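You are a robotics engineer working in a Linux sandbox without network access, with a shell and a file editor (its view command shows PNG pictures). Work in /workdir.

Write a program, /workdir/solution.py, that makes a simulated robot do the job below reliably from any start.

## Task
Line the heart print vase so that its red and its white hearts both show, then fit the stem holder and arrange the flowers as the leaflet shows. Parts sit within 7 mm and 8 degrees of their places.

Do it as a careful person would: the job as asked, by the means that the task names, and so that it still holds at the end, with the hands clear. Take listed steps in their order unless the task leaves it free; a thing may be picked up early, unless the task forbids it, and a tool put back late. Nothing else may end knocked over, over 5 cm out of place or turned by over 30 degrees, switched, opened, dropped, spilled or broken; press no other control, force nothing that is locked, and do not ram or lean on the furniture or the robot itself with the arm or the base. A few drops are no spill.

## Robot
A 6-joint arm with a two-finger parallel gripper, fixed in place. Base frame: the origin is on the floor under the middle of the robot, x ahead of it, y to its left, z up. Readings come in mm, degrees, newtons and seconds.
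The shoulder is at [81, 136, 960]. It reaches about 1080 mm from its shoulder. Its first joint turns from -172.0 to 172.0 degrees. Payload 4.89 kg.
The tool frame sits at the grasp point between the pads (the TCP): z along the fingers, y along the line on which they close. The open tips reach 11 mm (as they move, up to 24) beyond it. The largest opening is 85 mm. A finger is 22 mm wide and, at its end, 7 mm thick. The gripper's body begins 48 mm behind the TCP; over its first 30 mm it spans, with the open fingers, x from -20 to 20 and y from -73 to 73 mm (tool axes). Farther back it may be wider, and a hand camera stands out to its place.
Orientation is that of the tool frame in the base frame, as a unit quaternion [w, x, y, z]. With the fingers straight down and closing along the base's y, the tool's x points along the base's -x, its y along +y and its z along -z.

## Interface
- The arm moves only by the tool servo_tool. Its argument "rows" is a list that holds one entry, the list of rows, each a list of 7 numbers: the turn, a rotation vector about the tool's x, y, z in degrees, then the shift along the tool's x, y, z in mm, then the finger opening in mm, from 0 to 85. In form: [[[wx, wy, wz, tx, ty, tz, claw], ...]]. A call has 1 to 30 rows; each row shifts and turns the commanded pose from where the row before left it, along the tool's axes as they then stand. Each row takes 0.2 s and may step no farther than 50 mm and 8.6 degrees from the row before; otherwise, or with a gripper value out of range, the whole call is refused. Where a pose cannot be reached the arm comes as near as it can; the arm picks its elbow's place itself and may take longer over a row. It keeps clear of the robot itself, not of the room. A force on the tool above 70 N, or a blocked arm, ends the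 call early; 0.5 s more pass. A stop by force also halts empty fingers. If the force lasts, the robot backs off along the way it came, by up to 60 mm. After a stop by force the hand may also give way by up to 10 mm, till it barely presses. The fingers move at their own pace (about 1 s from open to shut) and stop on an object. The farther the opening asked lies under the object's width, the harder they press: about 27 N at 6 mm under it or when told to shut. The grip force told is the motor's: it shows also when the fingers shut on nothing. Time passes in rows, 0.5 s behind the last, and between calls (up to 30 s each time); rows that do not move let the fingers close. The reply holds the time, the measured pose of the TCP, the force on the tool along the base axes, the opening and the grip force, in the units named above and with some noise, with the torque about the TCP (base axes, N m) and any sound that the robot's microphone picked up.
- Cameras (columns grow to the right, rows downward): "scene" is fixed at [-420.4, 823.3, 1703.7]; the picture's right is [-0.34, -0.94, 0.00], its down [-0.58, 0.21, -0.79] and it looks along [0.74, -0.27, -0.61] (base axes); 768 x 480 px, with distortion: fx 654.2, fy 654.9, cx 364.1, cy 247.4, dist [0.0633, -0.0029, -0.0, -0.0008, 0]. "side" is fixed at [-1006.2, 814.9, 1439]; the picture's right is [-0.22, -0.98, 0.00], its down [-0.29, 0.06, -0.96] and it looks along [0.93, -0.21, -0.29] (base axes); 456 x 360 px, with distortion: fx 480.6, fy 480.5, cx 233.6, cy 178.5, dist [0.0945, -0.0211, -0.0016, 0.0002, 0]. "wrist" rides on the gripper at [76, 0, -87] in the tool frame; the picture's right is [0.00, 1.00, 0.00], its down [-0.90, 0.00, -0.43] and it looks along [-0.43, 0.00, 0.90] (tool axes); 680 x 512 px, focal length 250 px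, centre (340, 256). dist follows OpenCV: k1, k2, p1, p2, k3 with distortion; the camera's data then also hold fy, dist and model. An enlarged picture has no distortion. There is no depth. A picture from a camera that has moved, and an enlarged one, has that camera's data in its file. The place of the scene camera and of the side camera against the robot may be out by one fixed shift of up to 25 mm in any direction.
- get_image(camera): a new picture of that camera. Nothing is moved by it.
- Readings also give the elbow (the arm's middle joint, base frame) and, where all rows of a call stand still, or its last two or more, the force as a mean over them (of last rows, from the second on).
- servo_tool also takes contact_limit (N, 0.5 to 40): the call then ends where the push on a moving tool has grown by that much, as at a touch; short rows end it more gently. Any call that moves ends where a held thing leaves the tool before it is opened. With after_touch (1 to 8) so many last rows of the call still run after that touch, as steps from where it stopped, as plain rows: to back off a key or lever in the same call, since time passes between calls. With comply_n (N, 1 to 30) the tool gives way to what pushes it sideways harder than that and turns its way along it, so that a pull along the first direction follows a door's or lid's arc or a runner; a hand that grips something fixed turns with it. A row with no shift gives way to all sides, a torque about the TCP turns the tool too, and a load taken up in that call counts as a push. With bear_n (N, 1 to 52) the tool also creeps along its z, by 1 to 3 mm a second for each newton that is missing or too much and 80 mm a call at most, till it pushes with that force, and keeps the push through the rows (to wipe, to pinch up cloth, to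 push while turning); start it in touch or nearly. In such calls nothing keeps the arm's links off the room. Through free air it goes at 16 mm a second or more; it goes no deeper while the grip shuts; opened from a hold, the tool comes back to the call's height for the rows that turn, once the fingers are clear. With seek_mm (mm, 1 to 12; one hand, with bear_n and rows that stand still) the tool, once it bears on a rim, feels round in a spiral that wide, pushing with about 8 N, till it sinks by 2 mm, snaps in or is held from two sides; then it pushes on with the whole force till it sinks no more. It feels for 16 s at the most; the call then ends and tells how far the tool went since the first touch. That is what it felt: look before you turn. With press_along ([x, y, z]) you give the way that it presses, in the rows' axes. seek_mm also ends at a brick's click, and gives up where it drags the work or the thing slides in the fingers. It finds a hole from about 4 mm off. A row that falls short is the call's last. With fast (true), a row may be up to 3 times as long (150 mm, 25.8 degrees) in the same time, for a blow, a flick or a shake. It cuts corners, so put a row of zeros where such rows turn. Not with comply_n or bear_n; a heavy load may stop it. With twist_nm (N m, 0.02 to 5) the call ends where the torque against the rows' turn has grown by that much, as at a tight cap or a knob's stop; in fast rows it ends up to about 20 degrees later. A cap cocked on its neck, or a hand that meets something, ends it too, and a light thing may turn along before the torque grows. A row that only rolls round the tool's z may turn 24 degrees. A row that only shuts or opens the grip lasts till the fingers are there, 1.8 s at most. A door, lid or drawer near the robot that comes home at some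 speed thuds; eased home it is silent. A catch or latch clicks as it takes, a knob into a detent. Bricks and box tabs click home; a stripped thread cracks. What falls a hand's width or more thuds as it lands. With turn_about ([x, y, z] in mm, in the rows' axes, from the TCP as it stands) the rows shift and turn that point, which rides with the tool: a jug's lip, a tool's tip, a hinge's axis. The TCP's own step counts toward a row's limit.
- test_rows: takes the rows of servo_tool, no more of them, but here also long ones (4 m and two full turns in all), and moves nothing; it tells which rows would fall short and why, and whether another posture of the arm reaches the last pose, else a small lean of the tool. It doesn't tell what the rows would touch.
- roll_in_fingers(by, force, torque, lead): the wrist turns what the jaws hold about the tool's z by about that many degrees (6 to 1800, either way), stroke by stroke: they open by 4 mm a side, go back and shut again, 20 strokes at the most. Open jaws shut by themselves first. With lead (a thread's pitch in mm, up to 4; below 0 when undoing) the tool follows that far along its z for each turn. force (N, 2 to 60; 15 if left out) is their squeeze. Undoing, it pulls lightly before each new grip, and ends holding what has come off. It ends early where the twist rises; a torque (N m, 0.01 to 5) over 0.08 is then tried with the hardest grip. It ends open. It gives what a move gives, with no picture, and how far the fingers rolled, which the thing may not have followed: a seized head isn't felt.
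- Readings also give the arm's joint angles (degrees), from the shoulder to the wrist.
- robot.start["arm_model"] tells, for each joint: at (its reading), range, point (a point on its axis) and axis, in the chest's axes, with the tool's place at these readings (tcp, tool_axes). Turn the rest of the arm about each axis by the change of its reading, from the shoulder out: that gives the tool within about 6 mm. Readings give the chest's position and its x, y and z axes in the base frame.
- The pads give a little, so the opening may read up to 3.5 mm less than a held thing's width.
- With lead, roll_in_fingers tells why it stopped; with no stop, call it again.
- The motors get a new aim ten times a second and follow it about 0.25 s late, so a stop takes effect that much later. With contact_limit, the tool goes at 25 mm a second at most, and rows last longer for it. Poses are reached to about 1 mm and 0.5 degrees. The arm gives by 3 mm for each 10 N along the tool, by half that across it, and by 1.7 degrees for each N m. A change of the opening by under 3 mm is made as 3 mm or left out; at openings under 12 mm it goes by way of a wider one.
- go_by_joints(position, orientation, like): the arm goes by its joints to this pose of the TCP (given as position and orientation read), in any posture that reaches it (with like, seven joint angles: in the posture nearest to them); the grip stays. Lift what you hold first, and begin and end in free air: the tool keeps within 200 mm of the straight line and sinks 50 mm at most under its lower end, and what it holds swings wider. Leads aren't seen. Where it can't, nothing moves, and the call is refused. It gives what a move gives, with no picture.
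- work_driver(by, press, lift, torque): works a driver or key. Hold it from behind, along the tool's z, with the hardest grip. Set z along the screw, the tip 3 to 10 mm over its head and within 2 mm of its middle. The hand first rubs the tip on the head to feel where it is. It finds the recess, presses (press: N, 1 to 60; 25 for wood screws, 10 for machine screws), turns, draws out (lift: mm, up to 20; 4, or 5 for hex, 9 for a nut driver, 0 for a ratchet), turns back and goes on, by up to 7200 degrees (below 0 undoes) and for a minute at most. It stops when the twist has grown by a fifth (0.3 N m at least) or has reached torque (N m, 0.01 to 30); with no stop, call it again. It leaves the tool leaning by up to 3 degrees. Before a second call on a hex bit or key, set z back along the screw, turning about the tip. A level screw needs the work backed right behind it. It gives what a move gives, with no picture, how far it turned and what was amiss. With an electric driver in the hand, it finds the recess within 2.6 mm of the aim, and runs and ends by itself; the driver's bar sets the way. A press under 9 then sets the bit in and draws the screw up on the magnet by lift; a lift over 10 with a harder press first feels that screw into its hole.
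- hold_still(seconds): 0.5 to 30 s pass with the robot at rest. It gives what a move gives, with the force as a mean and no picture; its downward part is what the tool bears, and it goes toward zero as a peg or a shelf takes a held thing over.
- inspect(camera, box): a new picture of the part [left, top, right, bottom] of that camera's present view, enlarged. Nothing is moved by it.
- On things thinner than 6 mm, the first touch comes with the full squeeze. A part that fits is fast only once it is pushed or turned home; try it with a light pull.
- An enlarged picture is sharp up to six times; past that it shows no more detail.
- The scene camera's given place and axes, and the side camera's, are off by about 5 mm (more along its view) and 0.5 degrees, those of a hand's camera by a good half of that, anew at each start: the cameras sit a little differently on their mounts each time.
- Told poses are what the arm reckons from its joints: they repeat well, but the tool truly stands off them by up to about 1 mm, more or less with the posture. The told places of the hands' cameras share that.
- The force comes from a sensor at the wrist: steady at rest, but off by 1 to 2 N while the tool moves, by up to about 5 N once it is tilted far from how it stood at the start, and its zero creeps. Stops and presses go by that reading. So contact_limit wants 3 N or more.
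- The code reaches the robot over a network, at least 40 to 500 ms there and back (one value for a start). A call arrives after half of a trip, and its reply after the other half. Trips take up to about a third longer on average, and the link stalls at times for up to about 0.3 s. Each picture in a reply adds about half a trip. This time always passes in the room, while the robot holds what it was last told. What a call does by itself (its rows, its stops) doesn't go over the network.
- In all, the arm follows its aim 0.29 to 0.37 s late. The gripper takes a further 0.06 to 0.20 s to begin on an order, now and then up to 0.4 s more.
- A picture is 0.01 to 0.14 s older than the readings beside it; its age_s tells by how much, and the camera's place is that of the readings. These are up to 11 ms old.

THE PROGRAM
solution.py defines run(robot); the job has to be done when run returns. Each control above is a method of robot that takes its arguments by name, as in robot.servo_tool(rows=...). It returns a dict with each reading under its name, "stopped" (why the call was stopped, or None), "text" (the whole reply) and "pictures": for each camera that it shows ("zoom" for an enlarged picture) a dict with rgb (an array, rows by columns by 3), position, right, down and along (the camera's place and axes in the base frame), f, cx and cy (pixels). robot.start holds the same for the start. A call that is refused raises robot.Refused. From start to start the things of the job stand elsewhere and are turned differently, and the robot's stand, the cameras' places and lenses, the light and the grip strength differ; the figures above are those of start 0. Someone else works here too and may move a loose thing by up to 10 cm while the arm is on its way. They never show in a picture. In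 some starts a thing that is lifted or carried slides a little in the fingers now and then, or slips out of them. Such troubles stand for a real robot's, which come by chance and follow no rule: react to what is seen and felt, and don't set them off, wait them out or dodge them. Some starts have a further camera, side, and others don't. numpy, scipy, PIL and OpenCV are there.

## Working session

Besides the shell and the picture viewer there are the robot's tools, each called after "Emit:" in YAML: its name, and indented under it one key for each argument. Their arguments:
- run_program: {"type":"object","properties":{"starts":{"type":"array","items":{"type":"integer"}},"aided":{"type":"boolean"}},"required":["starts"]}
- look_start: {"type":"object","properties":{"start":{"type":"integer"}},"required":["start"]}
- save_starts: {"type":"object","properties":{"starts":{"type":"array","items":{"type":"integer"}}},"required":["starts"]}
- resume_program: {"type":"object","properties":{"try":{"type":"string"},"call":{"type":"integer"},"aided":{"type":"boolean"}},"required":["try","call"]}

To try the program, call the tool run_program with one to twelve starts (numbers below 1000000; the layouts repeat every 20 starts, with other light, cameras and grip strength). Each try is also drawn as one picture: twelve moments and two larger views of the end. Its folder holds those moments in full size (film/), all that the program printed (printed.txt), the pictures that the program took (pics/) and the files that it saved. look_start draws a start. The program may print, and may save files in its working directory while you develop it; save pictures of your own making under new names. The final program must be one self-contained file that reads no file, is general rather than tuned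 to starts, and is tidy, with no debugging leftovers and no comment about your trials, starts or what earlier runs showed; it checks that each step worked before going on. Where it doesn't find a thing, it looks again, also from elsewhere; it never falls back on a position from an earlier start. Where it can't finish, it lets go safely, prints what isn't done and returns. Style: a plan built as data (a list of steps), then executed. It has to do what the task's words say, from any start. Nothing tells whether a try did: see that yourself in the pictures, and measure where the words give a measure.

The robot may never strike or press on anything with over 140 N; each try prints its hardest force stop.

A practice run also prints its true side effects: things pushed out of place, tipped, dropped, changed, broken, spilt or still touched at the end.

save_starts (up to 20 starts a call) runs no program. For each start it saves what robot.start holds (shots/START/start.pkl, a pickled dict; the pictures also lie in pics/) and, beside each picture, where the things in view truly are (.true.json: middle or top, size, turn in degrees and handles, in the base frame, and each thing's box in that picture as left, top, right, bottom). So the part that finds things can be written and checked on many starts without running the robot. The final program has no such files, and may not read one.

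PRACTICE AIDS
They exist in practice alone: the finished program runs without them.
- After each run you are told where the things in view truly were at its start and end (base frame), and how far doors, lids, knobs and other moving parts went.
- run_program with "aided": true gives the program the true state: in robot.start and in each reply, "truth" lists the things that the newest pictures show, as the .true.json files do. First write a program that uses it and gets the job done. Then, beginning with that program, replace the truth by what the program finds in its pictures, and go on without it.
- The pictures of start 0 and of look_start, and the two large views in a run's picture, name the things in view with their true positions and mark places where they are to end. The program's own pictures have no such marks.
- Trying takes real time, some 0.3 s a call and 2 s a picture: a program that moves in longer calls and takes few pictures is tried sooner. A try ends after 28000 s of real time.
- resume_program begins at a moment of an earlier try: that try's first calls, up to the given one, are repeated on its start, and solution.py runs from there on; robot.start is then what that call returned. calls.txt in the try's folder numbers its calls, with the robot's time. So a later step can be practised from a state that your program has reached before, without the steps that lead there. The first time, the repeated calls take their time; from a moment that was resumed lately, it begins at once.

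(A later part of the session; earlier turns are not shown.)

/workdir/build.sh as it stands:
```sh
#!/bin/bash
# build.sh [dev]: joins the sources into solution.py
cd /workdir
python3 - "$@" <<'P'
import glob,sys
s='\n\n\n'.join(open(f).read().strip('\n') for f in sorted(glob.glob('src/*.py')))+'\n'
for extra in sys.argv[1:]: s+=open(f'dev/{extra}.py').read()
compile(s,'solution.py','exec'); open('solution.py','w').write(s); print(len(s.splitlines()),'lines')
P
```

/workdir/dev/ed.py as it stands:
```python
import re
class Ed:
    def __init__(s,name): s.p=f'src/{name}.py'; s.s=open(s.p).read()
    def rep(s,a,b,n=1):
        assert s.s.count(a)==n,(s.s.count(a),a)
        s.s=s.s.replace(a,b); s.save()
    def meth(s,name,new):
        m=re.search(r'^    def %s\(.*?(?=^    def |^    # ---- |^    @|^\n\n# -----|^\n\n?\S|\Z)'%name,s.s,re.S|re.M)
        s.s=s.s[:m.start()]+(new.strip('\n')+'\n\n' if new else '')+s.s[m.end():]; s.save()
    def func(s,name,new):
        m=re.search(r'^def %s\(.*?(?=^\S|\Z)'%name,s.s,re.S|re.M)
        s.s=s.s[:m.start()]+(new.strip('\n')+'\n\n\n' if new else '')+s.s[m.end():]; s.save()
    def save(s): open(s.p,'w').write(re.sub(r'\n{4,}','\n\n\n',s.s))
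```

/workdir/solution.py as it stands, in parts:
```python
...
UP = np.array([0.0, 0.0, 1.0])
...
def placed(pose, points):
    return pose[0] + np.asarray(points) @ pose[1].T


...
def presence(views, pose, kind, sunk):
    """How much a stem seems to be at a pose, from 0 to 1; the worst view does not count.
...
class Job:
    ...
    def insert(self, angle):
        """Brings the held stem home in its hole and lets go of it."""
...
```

```bash
cd /workdir && sed -n 324,398p src/f_job.py; echo ......; sed -n 443,875p src/f_job.py
```

```text
    # ---- liner and holder

    def pick(self, part, below, opening, squeeze, width):
        """Grips a part from above, with the finger tips so far below its origin."""
        def grasp(azimuth):
            axes = leaning(azimuth, 25)
            return part.pose[0] - below * UP - finger_reach(width) * axes[:, 2], axes

        def worth(azimuth):
            way = sweep([grasp(azimuth)], 50 * UP)
            return (min(room(*way, opening, obstacles).min(), self.arm.spare_reach(*way).min(), 25)
                    - 0.05 * abs(azimuth - out + 10))

        def check(allowed):
            before = part.pose[0]
            view = self.arm.look(placed(part.pose, part.shape[:, :3] * 1.3))
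            if not self.refit(part, view) or np.linalg.norm(part.pose[0] - before) > allowed:
                raise Trouble(f"the {part.name} is not where it was")

        out, obstacles = bearing(part.pose[0]), self.obstacles(without=part)
        azimuth = max(out + np.arange(-60, 61, 10), key=worth)
        self.travel(shifted(grasp(azimuth), 45 * UP), opening)
        check(15)
        self.arm.settle(shifted(grasp(azimuth), 45 * UP))
        if self.arm.feel(-45 * UP, 4, 5):
            raise Trouble("something is in the fingers' way")
        check(3.5)
        self.arm.settle(grasp(azimuth))
        self.arm.grip(squeeze)
        if abs(self.arm.gap - width) > 2.5:
            raise Trouble(f"the {part.name} is not between the fingers")
        if part is self.liner:
            part.pose = part.pose[0], frame(UP, self.arm.pose[1][:, 0])
        self.hold(part, part.pose)

    def see_held_part(self, beside=np.zeros((0, 3))):
        """Measures how the liner or the holder sits in the fingers, and gives the picture."""
        part, pose = self.held, self.held_pose()
        view = self.arm.look(np.vstack([placed(pose, part.shape[:, :3] * 1.35), beside]))
        edges, plain, slack = part.edges, view, np.ones(6)
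        if part is self.liner:
            pose = pose[0], frame(pose[1][:, 2], self.arm.pose[1][:, 0])
            edges, plain = partial(liner_edges, width=self.arm.gap), view.only("pink")
            slack[5] = 0.02
        fits = [fit([view], edges, pose, slack, (1.3, 0.9, 0.7))]
        for swing in (0, -5, 5, -11, 11):
            start = pose[0], turn(swing * self.arm.pose[1][:, 1]) @ pose[1]
            start = fit([plain], edges, start, 4.5 * slack, (8, 6, 4, 2.5, 1.5))[0]
            fits.append(fit([view], edges, start, slack, (1.3, 0.9, 0.7)))
            best, quality = max(fits, key=lambda found: found[1])
            if quality > 0.8:
                break
        if quality < 0.55:
            raise Trouble(f"the {part.name} is not seen in the fingers")
        self.hold(part, best)
        return view

    def let_go(self, opening, away):
        self.held.pose = self.held_pose()
        self.held = None
        self.arm.grip(opening)
        self.arm.shift(away, step=15)

    def over_vase(self, height, axes):
        """Brings the held part so high over the vase's rim, and measures both in one picture."""
        for _ in range(3):
            rim = self.vase.pose[0]
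            self.travel(self.tool_for((rim + height * UP, axes)))
            rim, clearness = lip_centre(self.see_held_part(rim + circle(VASE_RADIUS + 12)), rim)
            if clearness > 0.17:
                self.vase.pose = rim, LEVEL
                return rim
            self.find(self.vase)
        raise Trouble("the vase is not seen under the hand")

......
    def line_vase(self):
        if not self.held:
            if self.is_lined():
                return
            self.find(self.liner)
            self.pick(self.liner, 14, 85, 69, 71)
            self.arm.shift(50 * UP, step=10)
        axes = turn((bearing(self.vase.pose[0]) + 180) * UP)
        rim = self.over_vase(LINER_HEIGHT + 25, axes)
        near_side = 0.7 * axes[:, 0]    # a touch swings the liner's foot away from the robot
        self.nest((rim + near_side + LINER_HEIGHT * UP, axes), LINER_HEIGHT, 14, 1.4, 3)
        tips = placed(self.arm.pose, finger_reach(self.arm.gap) * UP)
        self.arm.feel((rim[2] + 7 - tips[2]) * UP, 4, 5)
        self.let_go(85, 50 * UP)
        if not self.is_lined():
            raise Trouble("the liner is not seen in the vase")

    def fit_holder(self):
        if not self.held:
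            if self.is_seated():
                return
            self.pick(self.holder, 12 - KNOB_HEIGHT, 45, 14, 2 * KNOB_RADIUS)
            if is_on_vase(self.holder.pose):
                self.press_home(self.vase.pose[0], frame(UP, self.holder.pose[1][:, 0]))
                return
            self.arm.shift(50 * UP, step=10)
        off_centre = (self.liner.pose[0] - self.vase.pose[0]) * [1, 1, 0]
        axes = self.best_turn(self.vase.pose[0] + FLANGE_THICK * UP)
        rim = self.over_vase(FLANGE_THICK + 55, axes)
        liner_top = rim + off_centre / 2 + (VASE_FLOOR + LINER_HEIGHT - VASE_HEIGHT) * UP
        self.nest((liner_top + HOLDER_DEPTH * UP, axes), HOLDER_DEPTH, 11, 1.5, 4)
        self.press_home(rim, axes)

    def press_home(self, rim, axes):
        """Eases the held holder's shoulder into the vase's mouth, presses it down and lets go."""
        for _ in range(5):
            self.nest((rim + (FLANGE_THICK + SHOULDER_THICK) * UP, axes),
                      FLANGE_THICK, SHOULDER_THICK, 0.8, 8)
            self.arm.feel(-8 * UP, 14, 1.5)
            self.see_held_part()
            if is_flush(self.held_pose()):
                break
            lean = self.held_pose()[1][:, 2]
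            if angle_between(lean, UP) > 1.5:       # its high side rests on the lip
                rim = rim + 0.8 * heading(bearing(lean))
            self.arm.shift(8 * UP)
            self.see_held_part()
        else:
            self.arm.shift(40 * UP, step=10)
            raise Trouble("the holder does not go home")
        self.let_go(45, 45 * UP)
        self.holder.heights.sort(key=lambda height: abs(height - SEAT))
        if not self.is_seated():
            raise Trouble("the holder is not flush with the vase")

    def best_turn(self, position):
        """The holder's axes on the vase: as square to the robot as leaves room for the hand."""
        best, most = None, -np.inf
        for yaw in bearing(position) - 90 + np.array([0, 10, 20, -10, 30]):
            holder = position, turn(yaw * UP)
            obstacles, least = balls_at(holder, self.holder.shape), 9.0
            for kind, angle in ARRANGEMENT:
                hole = Hole.of(holder, angle)
                least = min(least, self.ways_in(kind, hole, holder, obstacles)[0][0])
                planted = balls_at(hole.stem_pose(holder[1][:, 0]), stem_balls(kind))
                obstacles = np.vstack([obstacles, planted])
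            if least > most + 1:
                best, most = holder[1], least
        return best

    # ---- stems

    def rank_grasps(self, kind, stem, azimuths, leans, lift, obstacles, sight):
        """Ways to hold a stem and move it by `lift`, as (leeway, azimuth, lean), best first.

        With `sight`, the camera has to see the stem's tip once it has risen by so much.
        """
        choices = list(itertools.product(azimuths, leans))
        poses = [grasp_pose(stem, kind, azimuth, lean) for azimuth, lean in choices]
        way, opening = sweep(poses, lift), 2 * kind.head + 10
        leeway = np.min([room(*way, opening, obstacles), 2 * self.arm.spare_reach(*way),
                         lowest(*way, opening) - stem[0][2] + 14], 0)
        leeway = leeway.reshape(len(choices), -1).min(1)
        if sight:
            tip = placed(stem, sight * UP)
            eyes = np.array([self.arm.eye_pose(shifted(pose, tip - stem[0]))[0] for pose in poses])
            rays, others = unit(eyes - tip), obstacles[obstacles[:, 2] > tip[2] + 8]
            off = np.linalg.norm(np.cross(others[:, None, :3] - tip, rays), axis=-1) - others[:, 3:]
            leeway = np.minimum(leeway, off.min(0, initial=100) + 10)
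        out = bearing(stem[0])
        return sorted(((gap, *choice) for gap, choice in zip(leeway, choices)), reverse=True,
                      key=lambda c: min(c[0], 20) - 0.1 * abs(c[2] - 33) - 0.02 * abs(c[1] - out))

    def ways_in(self, kind, hole, holder, obstacles, leans=range(25, 56, 6)):
        across = holder[1][:, 0]
        azimuths = ([bearing(across) + 90] if kind is HEART
                    else bearing(hole.mouth) + np.arange(-100, 101, 10))
        lift, sight = (hole.depth + 18) * hole.axis, 0 if kind is HEART else hole.depth + 8
        return self.rank_grasps(kind, hole.stem_pose(across), azimuths, leans, lift,
                                obstacles, sight)

    def ways_out(self, stem, lean):
        out, obstacles, sight = bearing(stem.pose[0]), self.obstacles(without=stem), 45
        if stem.state == "lying":
            along = bearing(stem.pose[1][:, 2])
            azimuths = [along] if stem.kind is HEART else [along, along - 20, along + 20]
            obstacles, sight = np.vstack([obstacles, balls_at(self.block, block_balls())]), 0
        elif stem.kind is HEART:
            azimuths = [out + wrap(bearing(stem.pose[1][:, 1]) - out, 180)]
        else:
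            azimuths = out + np.arange(-60, 61, 10)
        return self.rank_grasps(stem.kind, stem.pose, azimuths, [lean], 50 * UP, obstacles, sight)

    def best_grasp(self, stem, hole):
        """The way to hold a stem that leaves most room, both where it is and at its hole."""
        pairs = {}
        for way in self.ways_in(stem.kind, hole, self.holder.pose, self.obstacles()):
            if way[2] not in pairs:
                pairs[way[2]] = way, self.ways_out(stem, way[2])[0]
        return max(pairs.values(), key=lambda pair: min(pair[0][0], pair[1][0], 14))[1]

    def see_standing(self, stem):
        """Measures a stem that stands upright in its hole, and tells whether it is there."""
        kind, sunk = stem.kind, BLOCK_HEIGHT - BLOCK_FLOOR
        top = placed(stem.pose, kind.length * UP)
        if kind is HEART:
            view = self.arm.look(around(top - 20 * UP, 45))
            rises = (0,) if stem.state == "waiting" else (0, -4, 4)
            pose, quality = fit_heart(view, stem.pose, rises)
            if quality > 0.7:
                stem.pose = pose
            return quality > 0.7
        foot = placed(stem.pose, sunk * UP)
        view = self.arm.look(np.vstack([around(foot, 25), around(top - 20 * UP, 20)]))
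        end, head, seen = trace(view, stem.pose, kind, sunk, 7)
        found = ray_to_plane(view, end, foot, UP)
        ahead = unit((found - view.eye) * [1, 1, 0])
        found += 2.3 * ahead
        if (seen < 0.7 or np.linalg.norm(found - foot) > 8
                or head_colour(view, stem.pose, kind) != kind.colour):
            return False
        axes = frame(head + ahead * ((found - foot) @ ahead) - found, stem.pose[1][:, 0])
        stem.pose = found - sunk * axes[:, 2], axes
        return True

    def see_neck(self, pose, kind):
        view = self.arm.look(around(placed(pose, kind.neck * UP), 28))
        return neck_shift(view, pose[0], pose[1][:, 2], kind)

    def grip_stem(self, stem, azimuth, lean):
        """Shuts the fingers on the head that is between them, and tells whether they hold it."""
        self.arm.settle(grasp_pose(stem.pose, stem.kind, azimuth, lean))
        self.arm.grip(stem.kind.squeeze)
        if self.arm.gap > stem.kind.squeeze + 2:
            self.hold(stem, stem.pose)
            stem.neck = self.see_neck(stem.pose, stem.kind)
        return self.held is stem

    def take_lying(self, stem, hole):
        """Takes a fallen stem by its head, if the hand has room there."""
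        kind = stem.kind
        leeway, azimuth, lean = self.best_grasp(stem, hole)
        if leeway < 0:
            return
        above = shifted(grasp_pose(stem.pose, kind, azimuth, lean), 70 * UP)
        self.travel(above, 2 * kind.head + 10)
        self.arm.settle(above)
        stem.state = "lost"
        if self.arm.feel(-70 * UP, 3, 3):
            self.arm.shift(2.5 * UP)
        self.arm.grip(kind.squeeze)
        if not self.arm.squeezing:
            raise Trouble(f"the fallen {kind.name} is not between the fingers")
        stem.state, self.sure = "taken", False
        self.hold(stem, stem.pose)
        self.arm.shift(70 * UP, step=8)

    def take_stem(self, kind, hole):
        """Takes a fallen stem, or else the nearest in the block, with a grasp to suit its hole."""
        for stem in self.those("lying"):
            self.take_lying(stem, hole)
        if self.held:
            return
        if not any(stem.kind is kind for stem in self.those("waiting")):
            raise Trouble(f"the fallen {kind.name} lies where the hand has no room")
        opening = 2 * kind.head + 14
        for attempt in range(4):
            if attempt or kind is HEART:
                self.find_stems()
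            stem = min((s for s in self.those("waiting") if s.kind is kind),
                       key=lambda s: np.linalg.norm(s.pose[0]))
            _, azimuth, lean = self.best_grasp(stem, hole)
            self.travel(shifted(grasp_pose(stem.pose, kind, azimuth, lean), 45 * UP), opening)
            if not self.see_standing(stem):
                continue
            if kind is HEART:
                _, azimuth, lean = self.ways_out(stem, lean)[0]
            self.arm.settle(shifted(grasp_pose(stem.pose, kind, azimuth, lean), 45 * UP))
            if self.arm.feel(-45 * UP, 4, 5) or not (kind is HEART or self.see_standing(stem)):
                self.arm.shift(45 * UP)
                continue
            if self.grip_stem(stem, azimuth, lean):
                stem.state = "taken"
                self.arm.shift(52 * stem.pose[1][:, 2], step=8)
                self.sure = kind is not HEART and self.see_tip(7, 4)
                return
            self.arm.grip(opening)
            self.arm.shift(45 * UP)
        raise Trouble(f"no {kind.name} could be taken")

    def tip_seen(self, view, swing):
        """The held stem's pose as a picture shows it, and the share of it that is seen."""
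        kind, pose = self.held.kind, self.held_pose()
        end, head, seen = trace(view, pose, kind, 0, swing)
        end += 1.3 * frame(end - view.eye, pose[1][:, 2])[:, 0]
        tip = ray_to_sphere(view, end, head, kind.length - kind.hold)
        for _ in range(2):
            axis = unit(head - tip)
            head = head + axis * (neck_shift(view, tip, axis, kind) - self.held.neck)
            tip = ray_to_sphere(view, end, head, kind.length - kind.hold)
        return (tip, frame(head - tip, pose[1][:, 0])), seen

    def see_tip(self, swing, allowed):
        """Measures the held stem, and tells whether it was about where it was thought to be."""
        pose = self.held_pose()
        neck = placed(pose, (self.held.kind.neck + 10) * UP)
        view = self.arm.look(np.vstack([around(pose[0], 1.7 * swing), neck]))
        found, seen = self.tip_seen(view, swing)
        if seen > 0.8:
            self.hold(self.held, found)
        return seen > 0.8 and np.linalg.norm(found[0] - pose[0]) < allowed

    def see_held_stem(self, axes):
        """Measures the held stem beside the vase, where nothing hides it, till two looks agree."""
        out = heading(bearing(self.holder.pose[0]))
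        for ahead, side, swing in ((115, 60, 12), (115, 60, 35), (130, 35, 12), (115, 80, 12),
                                   (150, 60, 35), (150, 35, 12), (150, 10, 35), (150, 60, 12)):
            tip = self.holder.pose[0] - ahead * out + side * np.cross(UP, out) + 25 * UP
            pose = tip - axes @ self.in_hand[0], axes
            if room(*sweep([pose], 0, 1), self.arm.gap, self.obstacles(), self.load())[0] > 10:
                self.travel(pose)
                if self.see_tip(swing, 3):
                    return
        raise Trouble(f"the {self.held.kind.name} is not seen in the fingers")

    def over_hole(self, angle, azimuth, lean, height):
        """The tool's pose that has the held stem in line with its hole."""
        hole = Hole.of(self.holder.pose, angle)
        across = self.holder.pose[1][:, 0]
        if self.held.kind is HEART:
            held = leaning(azimuth, lean) @ self.in_hand[1][:, 0]
            across = across * np.sign(across @ held)
        else:
            across = leaning(azimuth, lean, hole.axis) @ self.in_hand[1][:, 0]
        search = 2.2 * heading(137.0 * self.held.misses) * (self.held.misses > 2)
        return self.tool_for(shifted(hole.stem_pose(across, height), search))

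    def aim(self, angle, azimuth, lean):
        """Brings the held stem's tip just over its hole."""
        kind, doubted = self.held.kind, None
        for _ in range(5):
            if not self.sure:
                self.see_held_stem(leaning(azimuth, lean))
            self.sure = False
            self.travel(self.over_hole(angle, azimuth, lean, 14))
            pose = self.held_pose()
            flange = placed(self.holder.pose, circle(FLANGE_RADIUS + 4, 0, 8))
            view = self.arm.look(np.vstack([flange, placed(pose, (kind.neck + 10) * UP)]))
            if not self.refit(self.holder, view):
                self.arm.shift(40 * pose[1][:, 2])
                self.find(self.holder)
                continue
            found, seen = self.tip_seen(view, 8) if kind is not HEART else (pose, 0)
            confirmed = doubted is not None and np.linalg.norm(doubted - self.in_hand[0]) < 2
            if seen > 0.8 and 2.5 < np.linalg.norm(found[0] - pose[0]) < 16 and not confirmed:
                doubted = self.in_hand[0]
                continue
            self.arm.settle(self.over_hole(angle, azimuth, lean, 5), self.in_hand[0])
            return
        raise Trouble(f"the {kind.name} could not be brought over its hole")

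    def push_in(self, hole):
        """Lowers the held stem till it meets something, and gives its tip's depth in the hole."""
        def depth():
            return (hole.mouth - self.held_pose()[0]) @ hole.axis

        stem = self.held
        if self.arm.feel((depth() - ENGAGED) * hole.axis, 3, 2):
            return depth()
        for force in (3, 6, 9):
            self.arm.feel((depth() - hole.depth - 10) * hole.axis, force, 3)
            if force > 3 or abs(depth() - hole.depth) > 3:
                slide = self.see_neck(self.held_pose(), stem.kind) - stem.neck
                self.hold(stem, shifted(self.held_pose(), slide * hole.axis))
            if not ENGAGED < depth() < hole.depth - 3:
                break
        return depth()

    def insert(self, angle):
        """Brings the held stem home in its hole and lets go of it."""
        stem, kind = self.held, self.held.kind
        for _ in range(6):
            hole = Hole.of(self.holder.pose, angle)
            _, azimuth, lean = self.ways_in(kind, hole, self.holder.pose, self.obstacles(),
                                            [angle_between(-self.in_hand[1][:, 2], UP)])[0]
            self.aim(angle, azimuth, lean)
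            hole = Hole.of(self.holder.pose, angle)
            depth = self.push_in(hole)
            if ENGAGED + 1 < depth < hole.depth + 7:
                stem.state = "lost"     # till it has been seen in its hole
                self.let_go(2 * kind.head + 10, 45 * hole.axis)
                stem.pose = hole.rest_pose(self.holder.pose[1][:, 0])
                return
            stem.misses += 1
            if stem.misses > 1 and abs(depth) < 8:      # the touch shows where the tip is
                stem.neck -= depth
            self.arm.shift((depth + 14) * hole.axis, step=10)
        raise Trouble(f"the {kind.name} does not go into its hole")

    def plant(self, kind, angle):
        hole = Hole.of(self.holder.pose, angle)
        for stem in self.those("lost"):
            self.find_lost(stem, hole)
            if stem.state == "planted":
                return
        if not self.held:
            self.take_stem(kind, hole)
        stem = self.held
        self.insert(angle)
        if not self.is_planted(stem):
            raise Trouble(f"the {kind.name} is not seen in its hole")
        stem.state = "planted"

    def is_planted(self, stem):
        """Looks whether a stem stands in its hole; a red head is proof enough by itself."""
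        kind = stem.kind
        if kind is HEART:
            return self.see_standing(stem)
        view = self.arm.look(np.vstack([around(placed(stem.pose, (kind.length - 20) * UP), 30),
                                        around(placed(stem.pose, HOLE_DEPTH * UP), 20)]))
        return (head_colour(view, stem.pose, kind) == kind.colour
                and (kind.colour == "red" or trace(view, stem.pose, kind, HOLE_DEPTH, 4)[2] > 0.7))

    def square_heart(self):
        """Turns the heart in its hole till it lies along the line of two opposite holes."""
        heart = next(stem for stem in self.stems if stem.kind is HEART)
        wanted, lean, opening = bearing(self.holder.pose[1][:, 0]), 31, 2 * HEART.head + 10
        for _ in range(4):
            heart.state = "planted"
            azimuth = wanted + 90 + wrap(bearing(heart.pose[1][:, 0]) - wanted, 180)
            self.travel(shifted(grasp_pose(heart.pose, HEART, azimuth, lean), 45 * UP), opening)
            if not self.see_standing(heart):
                raise Trouble("the heart is not seen in the holder")
            error = wrap(bearing(heart.pose[1][:, 0]) - wanted, 180)
            if abs(error) < 3:
                return
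            azimuth = wanted + 90 + error
            self.arm.settle(shifted(grasp_pose(heart.pose, HEART, azimuth, lean), 45 * UP))
            self.arm.feel(-45 * UP, 4, 5)
            if not self.grip_stem(heart, azimuth, lean):
                raise Trouble("the heart could not be taken")
            self.arm.move(self.tool_for((heart.pose[0], heart.pose[1] @ turn(-error * UP))))
            self.let_go(opening, 45 * UP)
        raise Trouble("the heart stays askew")

    def stand_clear(self):
        self.view(self.holder.pose[0] + 80 * UP, 140, 0, 35, 380)

    # ---- when something goes wrong

    def recover(self):
        """Finds out whether the fingers still hold their load, and backs off."""
        self.arm.grip(self.arm.opening)
        if self.held and not self.arm.squeezing:
            if isinstance(self.held, Stem):
                self.held.state, self.held.pose = "lost", self.held_pose()
            self.held = None
        if not self.held:
            self.arm.grip(self.arm.opening + 20)
        self.arm.feel(40 * UP, 6, 5)

    def put_back(self):
        """Sets a held thing down where it was taken from; a stem feels for its hole."""
        if not self.held:
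            return
        home = self.held.pose
        for aside in (0 * UP, *circle(2.5, 0, 6), *circle(5, 0, 10)):
            self.travel(self.tool_for(shifted(home, aside + 50 * UP)))
            self.arm.feel(-56 * UP)
            if self.held_pose()[0][2] < home[0][2] + 15:
                break
            self.arm.shift(15 * UP)
        self.let_go(self.arm.gap + 14, 60 * UP)


# ---------------------------------------------------------------- the plan

# The leaflet's view from above: angles run anticlockwise from the heart's long axis.
ARRANGEMENT = [(HEART, None), (WHITE_BUD, 45), (WHITE_BUD, 225), (PINK_BUD, 135), (PINK_BUD, 315),
               (ROSE, 90), (ROSE, 0), (ROSE, 180), (ROSE, 270)]

PLAN = [("find the kit", Job.survey, ()),
        ("line the vase with the pink liner", Job.line_vase, ()),
        ("fit the stem holder", Job.fit_holder, ()),
        ("put the heart pick in the middle hole", Job.plant, ARRANGEMENT[0]),
        ("square the heart with the holes", Job.square_heart, ()),
        *((f"put a {kind.name} in the hole at {angle} degrees", Job.plant, (kind, angle))
          for kind, angle in ARRANGEMENT[1:]),
        ("take the hand clear", Job.stand_clear, ())]


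def carry_out(job, name, action, arguments):
    """Tries one step up to six times, and tells whether it worked."""
    for _ in range(6):
        try:
            action(job, *arguments)
            return True
        except job.faults as trouble:
            print(f"Trying to {name}: {trouble}.")
        with contextlib.suppress(*job.faults):
            job.recover()
    return False


def run(robot):
    job = Job(robot)
    for number, step in enumerate(PLAN):
        if not carry_out(job, *step):
            with contextlib.suppress(*job.faults):
                job.put_back()
            print("Not done:", "; ".join(name for name, _, _ in PLAN[number:]))
            return
    print("All done.")
```

```bash
cd /workdir && grep -n "BLOCK" src/a_base.py src/d_stems.py | head -20; grep -n "def find_lying" -A28 src/d_stems.py; grep -n "^ROSE\|^HEART\|^WHITE_BUD\|^PINK_BUD" src/*.py; cat /tmp/check.py
```

```text
src/a_base.py:25:BOARD_HEIGHT, BLOCK_HEIGHT, BLOCK_FLOOR = 8.0, 40.0, 3.0
src/d_stems.py:25:BLOCK_HOLES = np.array([[x, y, 0.0] for y in (-62, 0, 62) for x in (-75, 0, 75)])
src/d_stems.py:69:    floor = TABLE + BLOCK_FLOOR
src/d_stems.py:76:    bare = [z * UP for z in TABLE + BLOCK_HEIGHT + np.arange(3, 50, 9)]
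src/d_stems.py:94:            else dict.fromkeys(range(len(BLOCK_HOLES)), anything))
src/d_stems.py:95:    yaw, cell = grid.best_pattern(list(maps.values()), BLOCK_HOLES[list(maps)], yaws)
src/d_stems.py:96:    pose = grid.points[cell] + (TABLE + BLOCK_FLOOR) * UP, turn(yaw * UP)
src/d_stems.py:98:                      for offset in BLOCK_HOLES @ pose[1].T])
127:def find_lying(grid, views, kind, ground):
128-    """The likeliest pose of a stem that lies on level ground."""
129-    axes = frame(np.array([1, 0, 0.04 if kind is HEART else 0.1]), LEVEL[1])
130-    stations = np.arange(-15, kind.length - 6, 6)
131-    marks = (ground + 2) * UP + stations[:, None] * axes[:, 2]
132-    sticks = [stick_image(view, kind) for view in views]
133-    heads = [likeness(view.rgb, kind.colour) - stick for view, stick in zip(views, sticks)]
134-    gaps = [-stick for stick in sticks]
135-    scores = []
136-    for station, mark in zip(stations, marks):
137-        images = gaps if station < 0 else sticks if station < kind.neck else heads
138-        scores.append(sum(np.multiply(*grid.flatten(view, mark[2], image))
139-                          for view, image in zip(views, images)))
140-    yaw, cell = grid.best_pattern(scores, marks, np.arange(0, 360, 1.5))
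141-    return grid.points[cell] + (ground + 2) * UP, turn(yaw * UP) @ axes
142-
143-
144-def heart_body():
145-    """The puffed heart on top of its stick."""
146-    u = np.radians(np.arange(-80, 130, 7))
147-    lobe = np.column_stack([10.6 + 13.6 * np.cos(u) + 2.5 * np.sin(u), 0 * u, 1 + 15.4 * np.sin(u)])
148-    rim = np.vstack([lobe, lobe * [-1, 1, 1], [[0, 0, -27.8]]])
149-    return np.vstack([rim * np.cos(w) + [0, 7.9 * np.sin(w), HEART.length - 17.5]
150-                      for w in np.radians(np.arange(-75, 76, 15))])
151-
152-
153-def heart_edges(view, pose):
154-    points, tangents = outline(view, pose, heart_body(), 90)
155-    out = np.abs(points[:, 0])
src/d_stems.py:20:ROSE = Kind("red rose", "red", 169.0, 137.7, 10.3, 19.0, 24.0)
src/d_stems.py:21:PINK_BUD = Kind("pink rosebud", "pink", 135.0, 107.5, 8.5, 15.5, 20.0)
src/d_stems.py:22:WHITE_BUD = Kind("white rosebud", "white", 135.0, 107.5, 8.5, 15.5, 20.0)
src/d_stems.py:23:HEART = Kind("heart pick", "red", 201.0, 160.5, 4.0, 25.0, 44.0, 15.0, "pale")
import numpy as np
# vase xy, liner xyz, holder xyz yaw, heart xyz yaw, reds, whites, pinks (from the run's reply)
D={
94:((498,699),(499,699,836),(498,698,903,-34),(499,696,994,-34),[(461,722),(474,662),(522,736),(534,672)],[(536,704),(461,692)],[(492,736),(505,661)]),
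95:((528,676),(528,676,836),(529,676,903,-38),(528,679,994,-38),[(493,702),(501,642),(556,710),(562,648)],[(567,679),(491,671)],[(524,714),(533,638)]),
96:((503,707),(504,706,836),(503,706,903,-35),(501,706,994,-35),[(467,730),(478,670),(527,743),(538,679)],[(541,712),(466,698)],[(498,744),(509,668)]),
97:((479,688),(478,689,835),(479,689,903,-36),(481,689,994,-36),[(442,714),(454,653),(503,726),(513,663)],[(517,694),(441,682)],[(471,727),(484,651)]),
98:((520,639),(521,638,836),(520,638,903,-40),(518,637,994,-40),[(488,667),(494,604),(549,672),(553,609)],[(559,641),(482,634)],[(517,677),(523,600)]),
99:((503,702),(503,701,836),(504,702,903,-34),(501,702,994,-34),[(468,726),(479,666),(529,738),(539,676)],[(542,707),(466,696)],[(497,739),(511,664)]),
100:((543,657),(543,657,835),(543,656,903,-39),(543,654,994,-39),[(508,682),(515,623),(570,691),(575,628)],[(581,659),(505,652)],[(539,695),(546,618)]),
101:((534,692),(533,692,836),(534,692,903,-38),(533,695,994,-38),[(508,657),(499,718),(569,667),(560,727)],[(496,687),(572,696)],[(530,730),(538,654)]),
102:((485,709),(485,709,836),(486,709,903,-35),(487,707,994,-32),[(449,733),(462,673),(511,745),(521,683)],[(524,715),(448,703)],[(479,747),(492,672)]),
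103:((560,692),(560,692,836),(561,692,903,-39),(558,692,994,-39),[(526,718),(535,657),(588,726),(595,664)],[(599,695),(523,688)],[(557,730),(565,654)]),
104:((479,668),(478,668,836),(479,667,903,-36),(477,668,994,-35),[(451,632),(442,691),(513,640),(503,703)],[(441,660),(516,673)],[(471,705),(484,629)]),
105:((532,653),(532,653,836),(532,653,903,-38),(529,653,994,-35),[(496,679),(504,620),(559,687),(566,626)],[(570,659),(494,649)],[(527,691),(535,615)])}
s=np.sin(np.radians(18))
for k,(v,l,h,p,R,W,P) in D.items():
    c=np.array(h[:2]); worst=0
    for pts,angs,L in((R,(0,90,180,270),169),(W,(45,225),135),(P,(135,315),135)):
        r=26.3+(L/2-33)*s
        for a in angs:
            q=c+r*np.array([np.cos(np.radians(h[3]+a)),np.sin(np.radians(h[3]+a))])
            worst=max(worst,min(np.linalg.norm(q-x) for x in np.array(pts)))
    print(k,'liner %.1f holder %.1f heart %.1f mm %d deg, worst flower %.1f mm'%(np.linalg.norm(np.subtract(l[:2],v)),np.linalg.norm(c-v),np.linalg.norm(c-p[:2]),p[3]-h[3],worst))
```

```bash
cd /workdir && python3 - <<'P'
import sys; sys.path.insert(0,'dev')
from ed import Ed
e=Ed('f_job')
e.rep("""            scores = [presence(views, pose, stem.kind, 0) for pose in poses]
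""","""            if np.linalg.norm(placed(poses[1], stem.kind.length / 2 * UP) - self.block[0]) > 200:
                poses.pop()     # it can't lie that high beside the block
            scores = [presence(views, pose, stem.kind, 0) for pose in poses]
""")
P
./build.sh && awk 'length>100' solution.py; python3 /tmp/unused.py; grep -n "dbg\|open(\|truth" solution.py
```

```text
1821 lines
unused ['_', '__init__', 'run']
vase_edges {'view', 'pose'}
shadows frame x
shadows __init__ x
shadows __init__ y
shadows ring_sum y
shadows ring_sum x
shadows unpack x
shadows residuals x
shadows hand_boxes y
shadows block_balls x
shadows block_balls y
shadows stem_balls x
shadows read x
shadows read y
```

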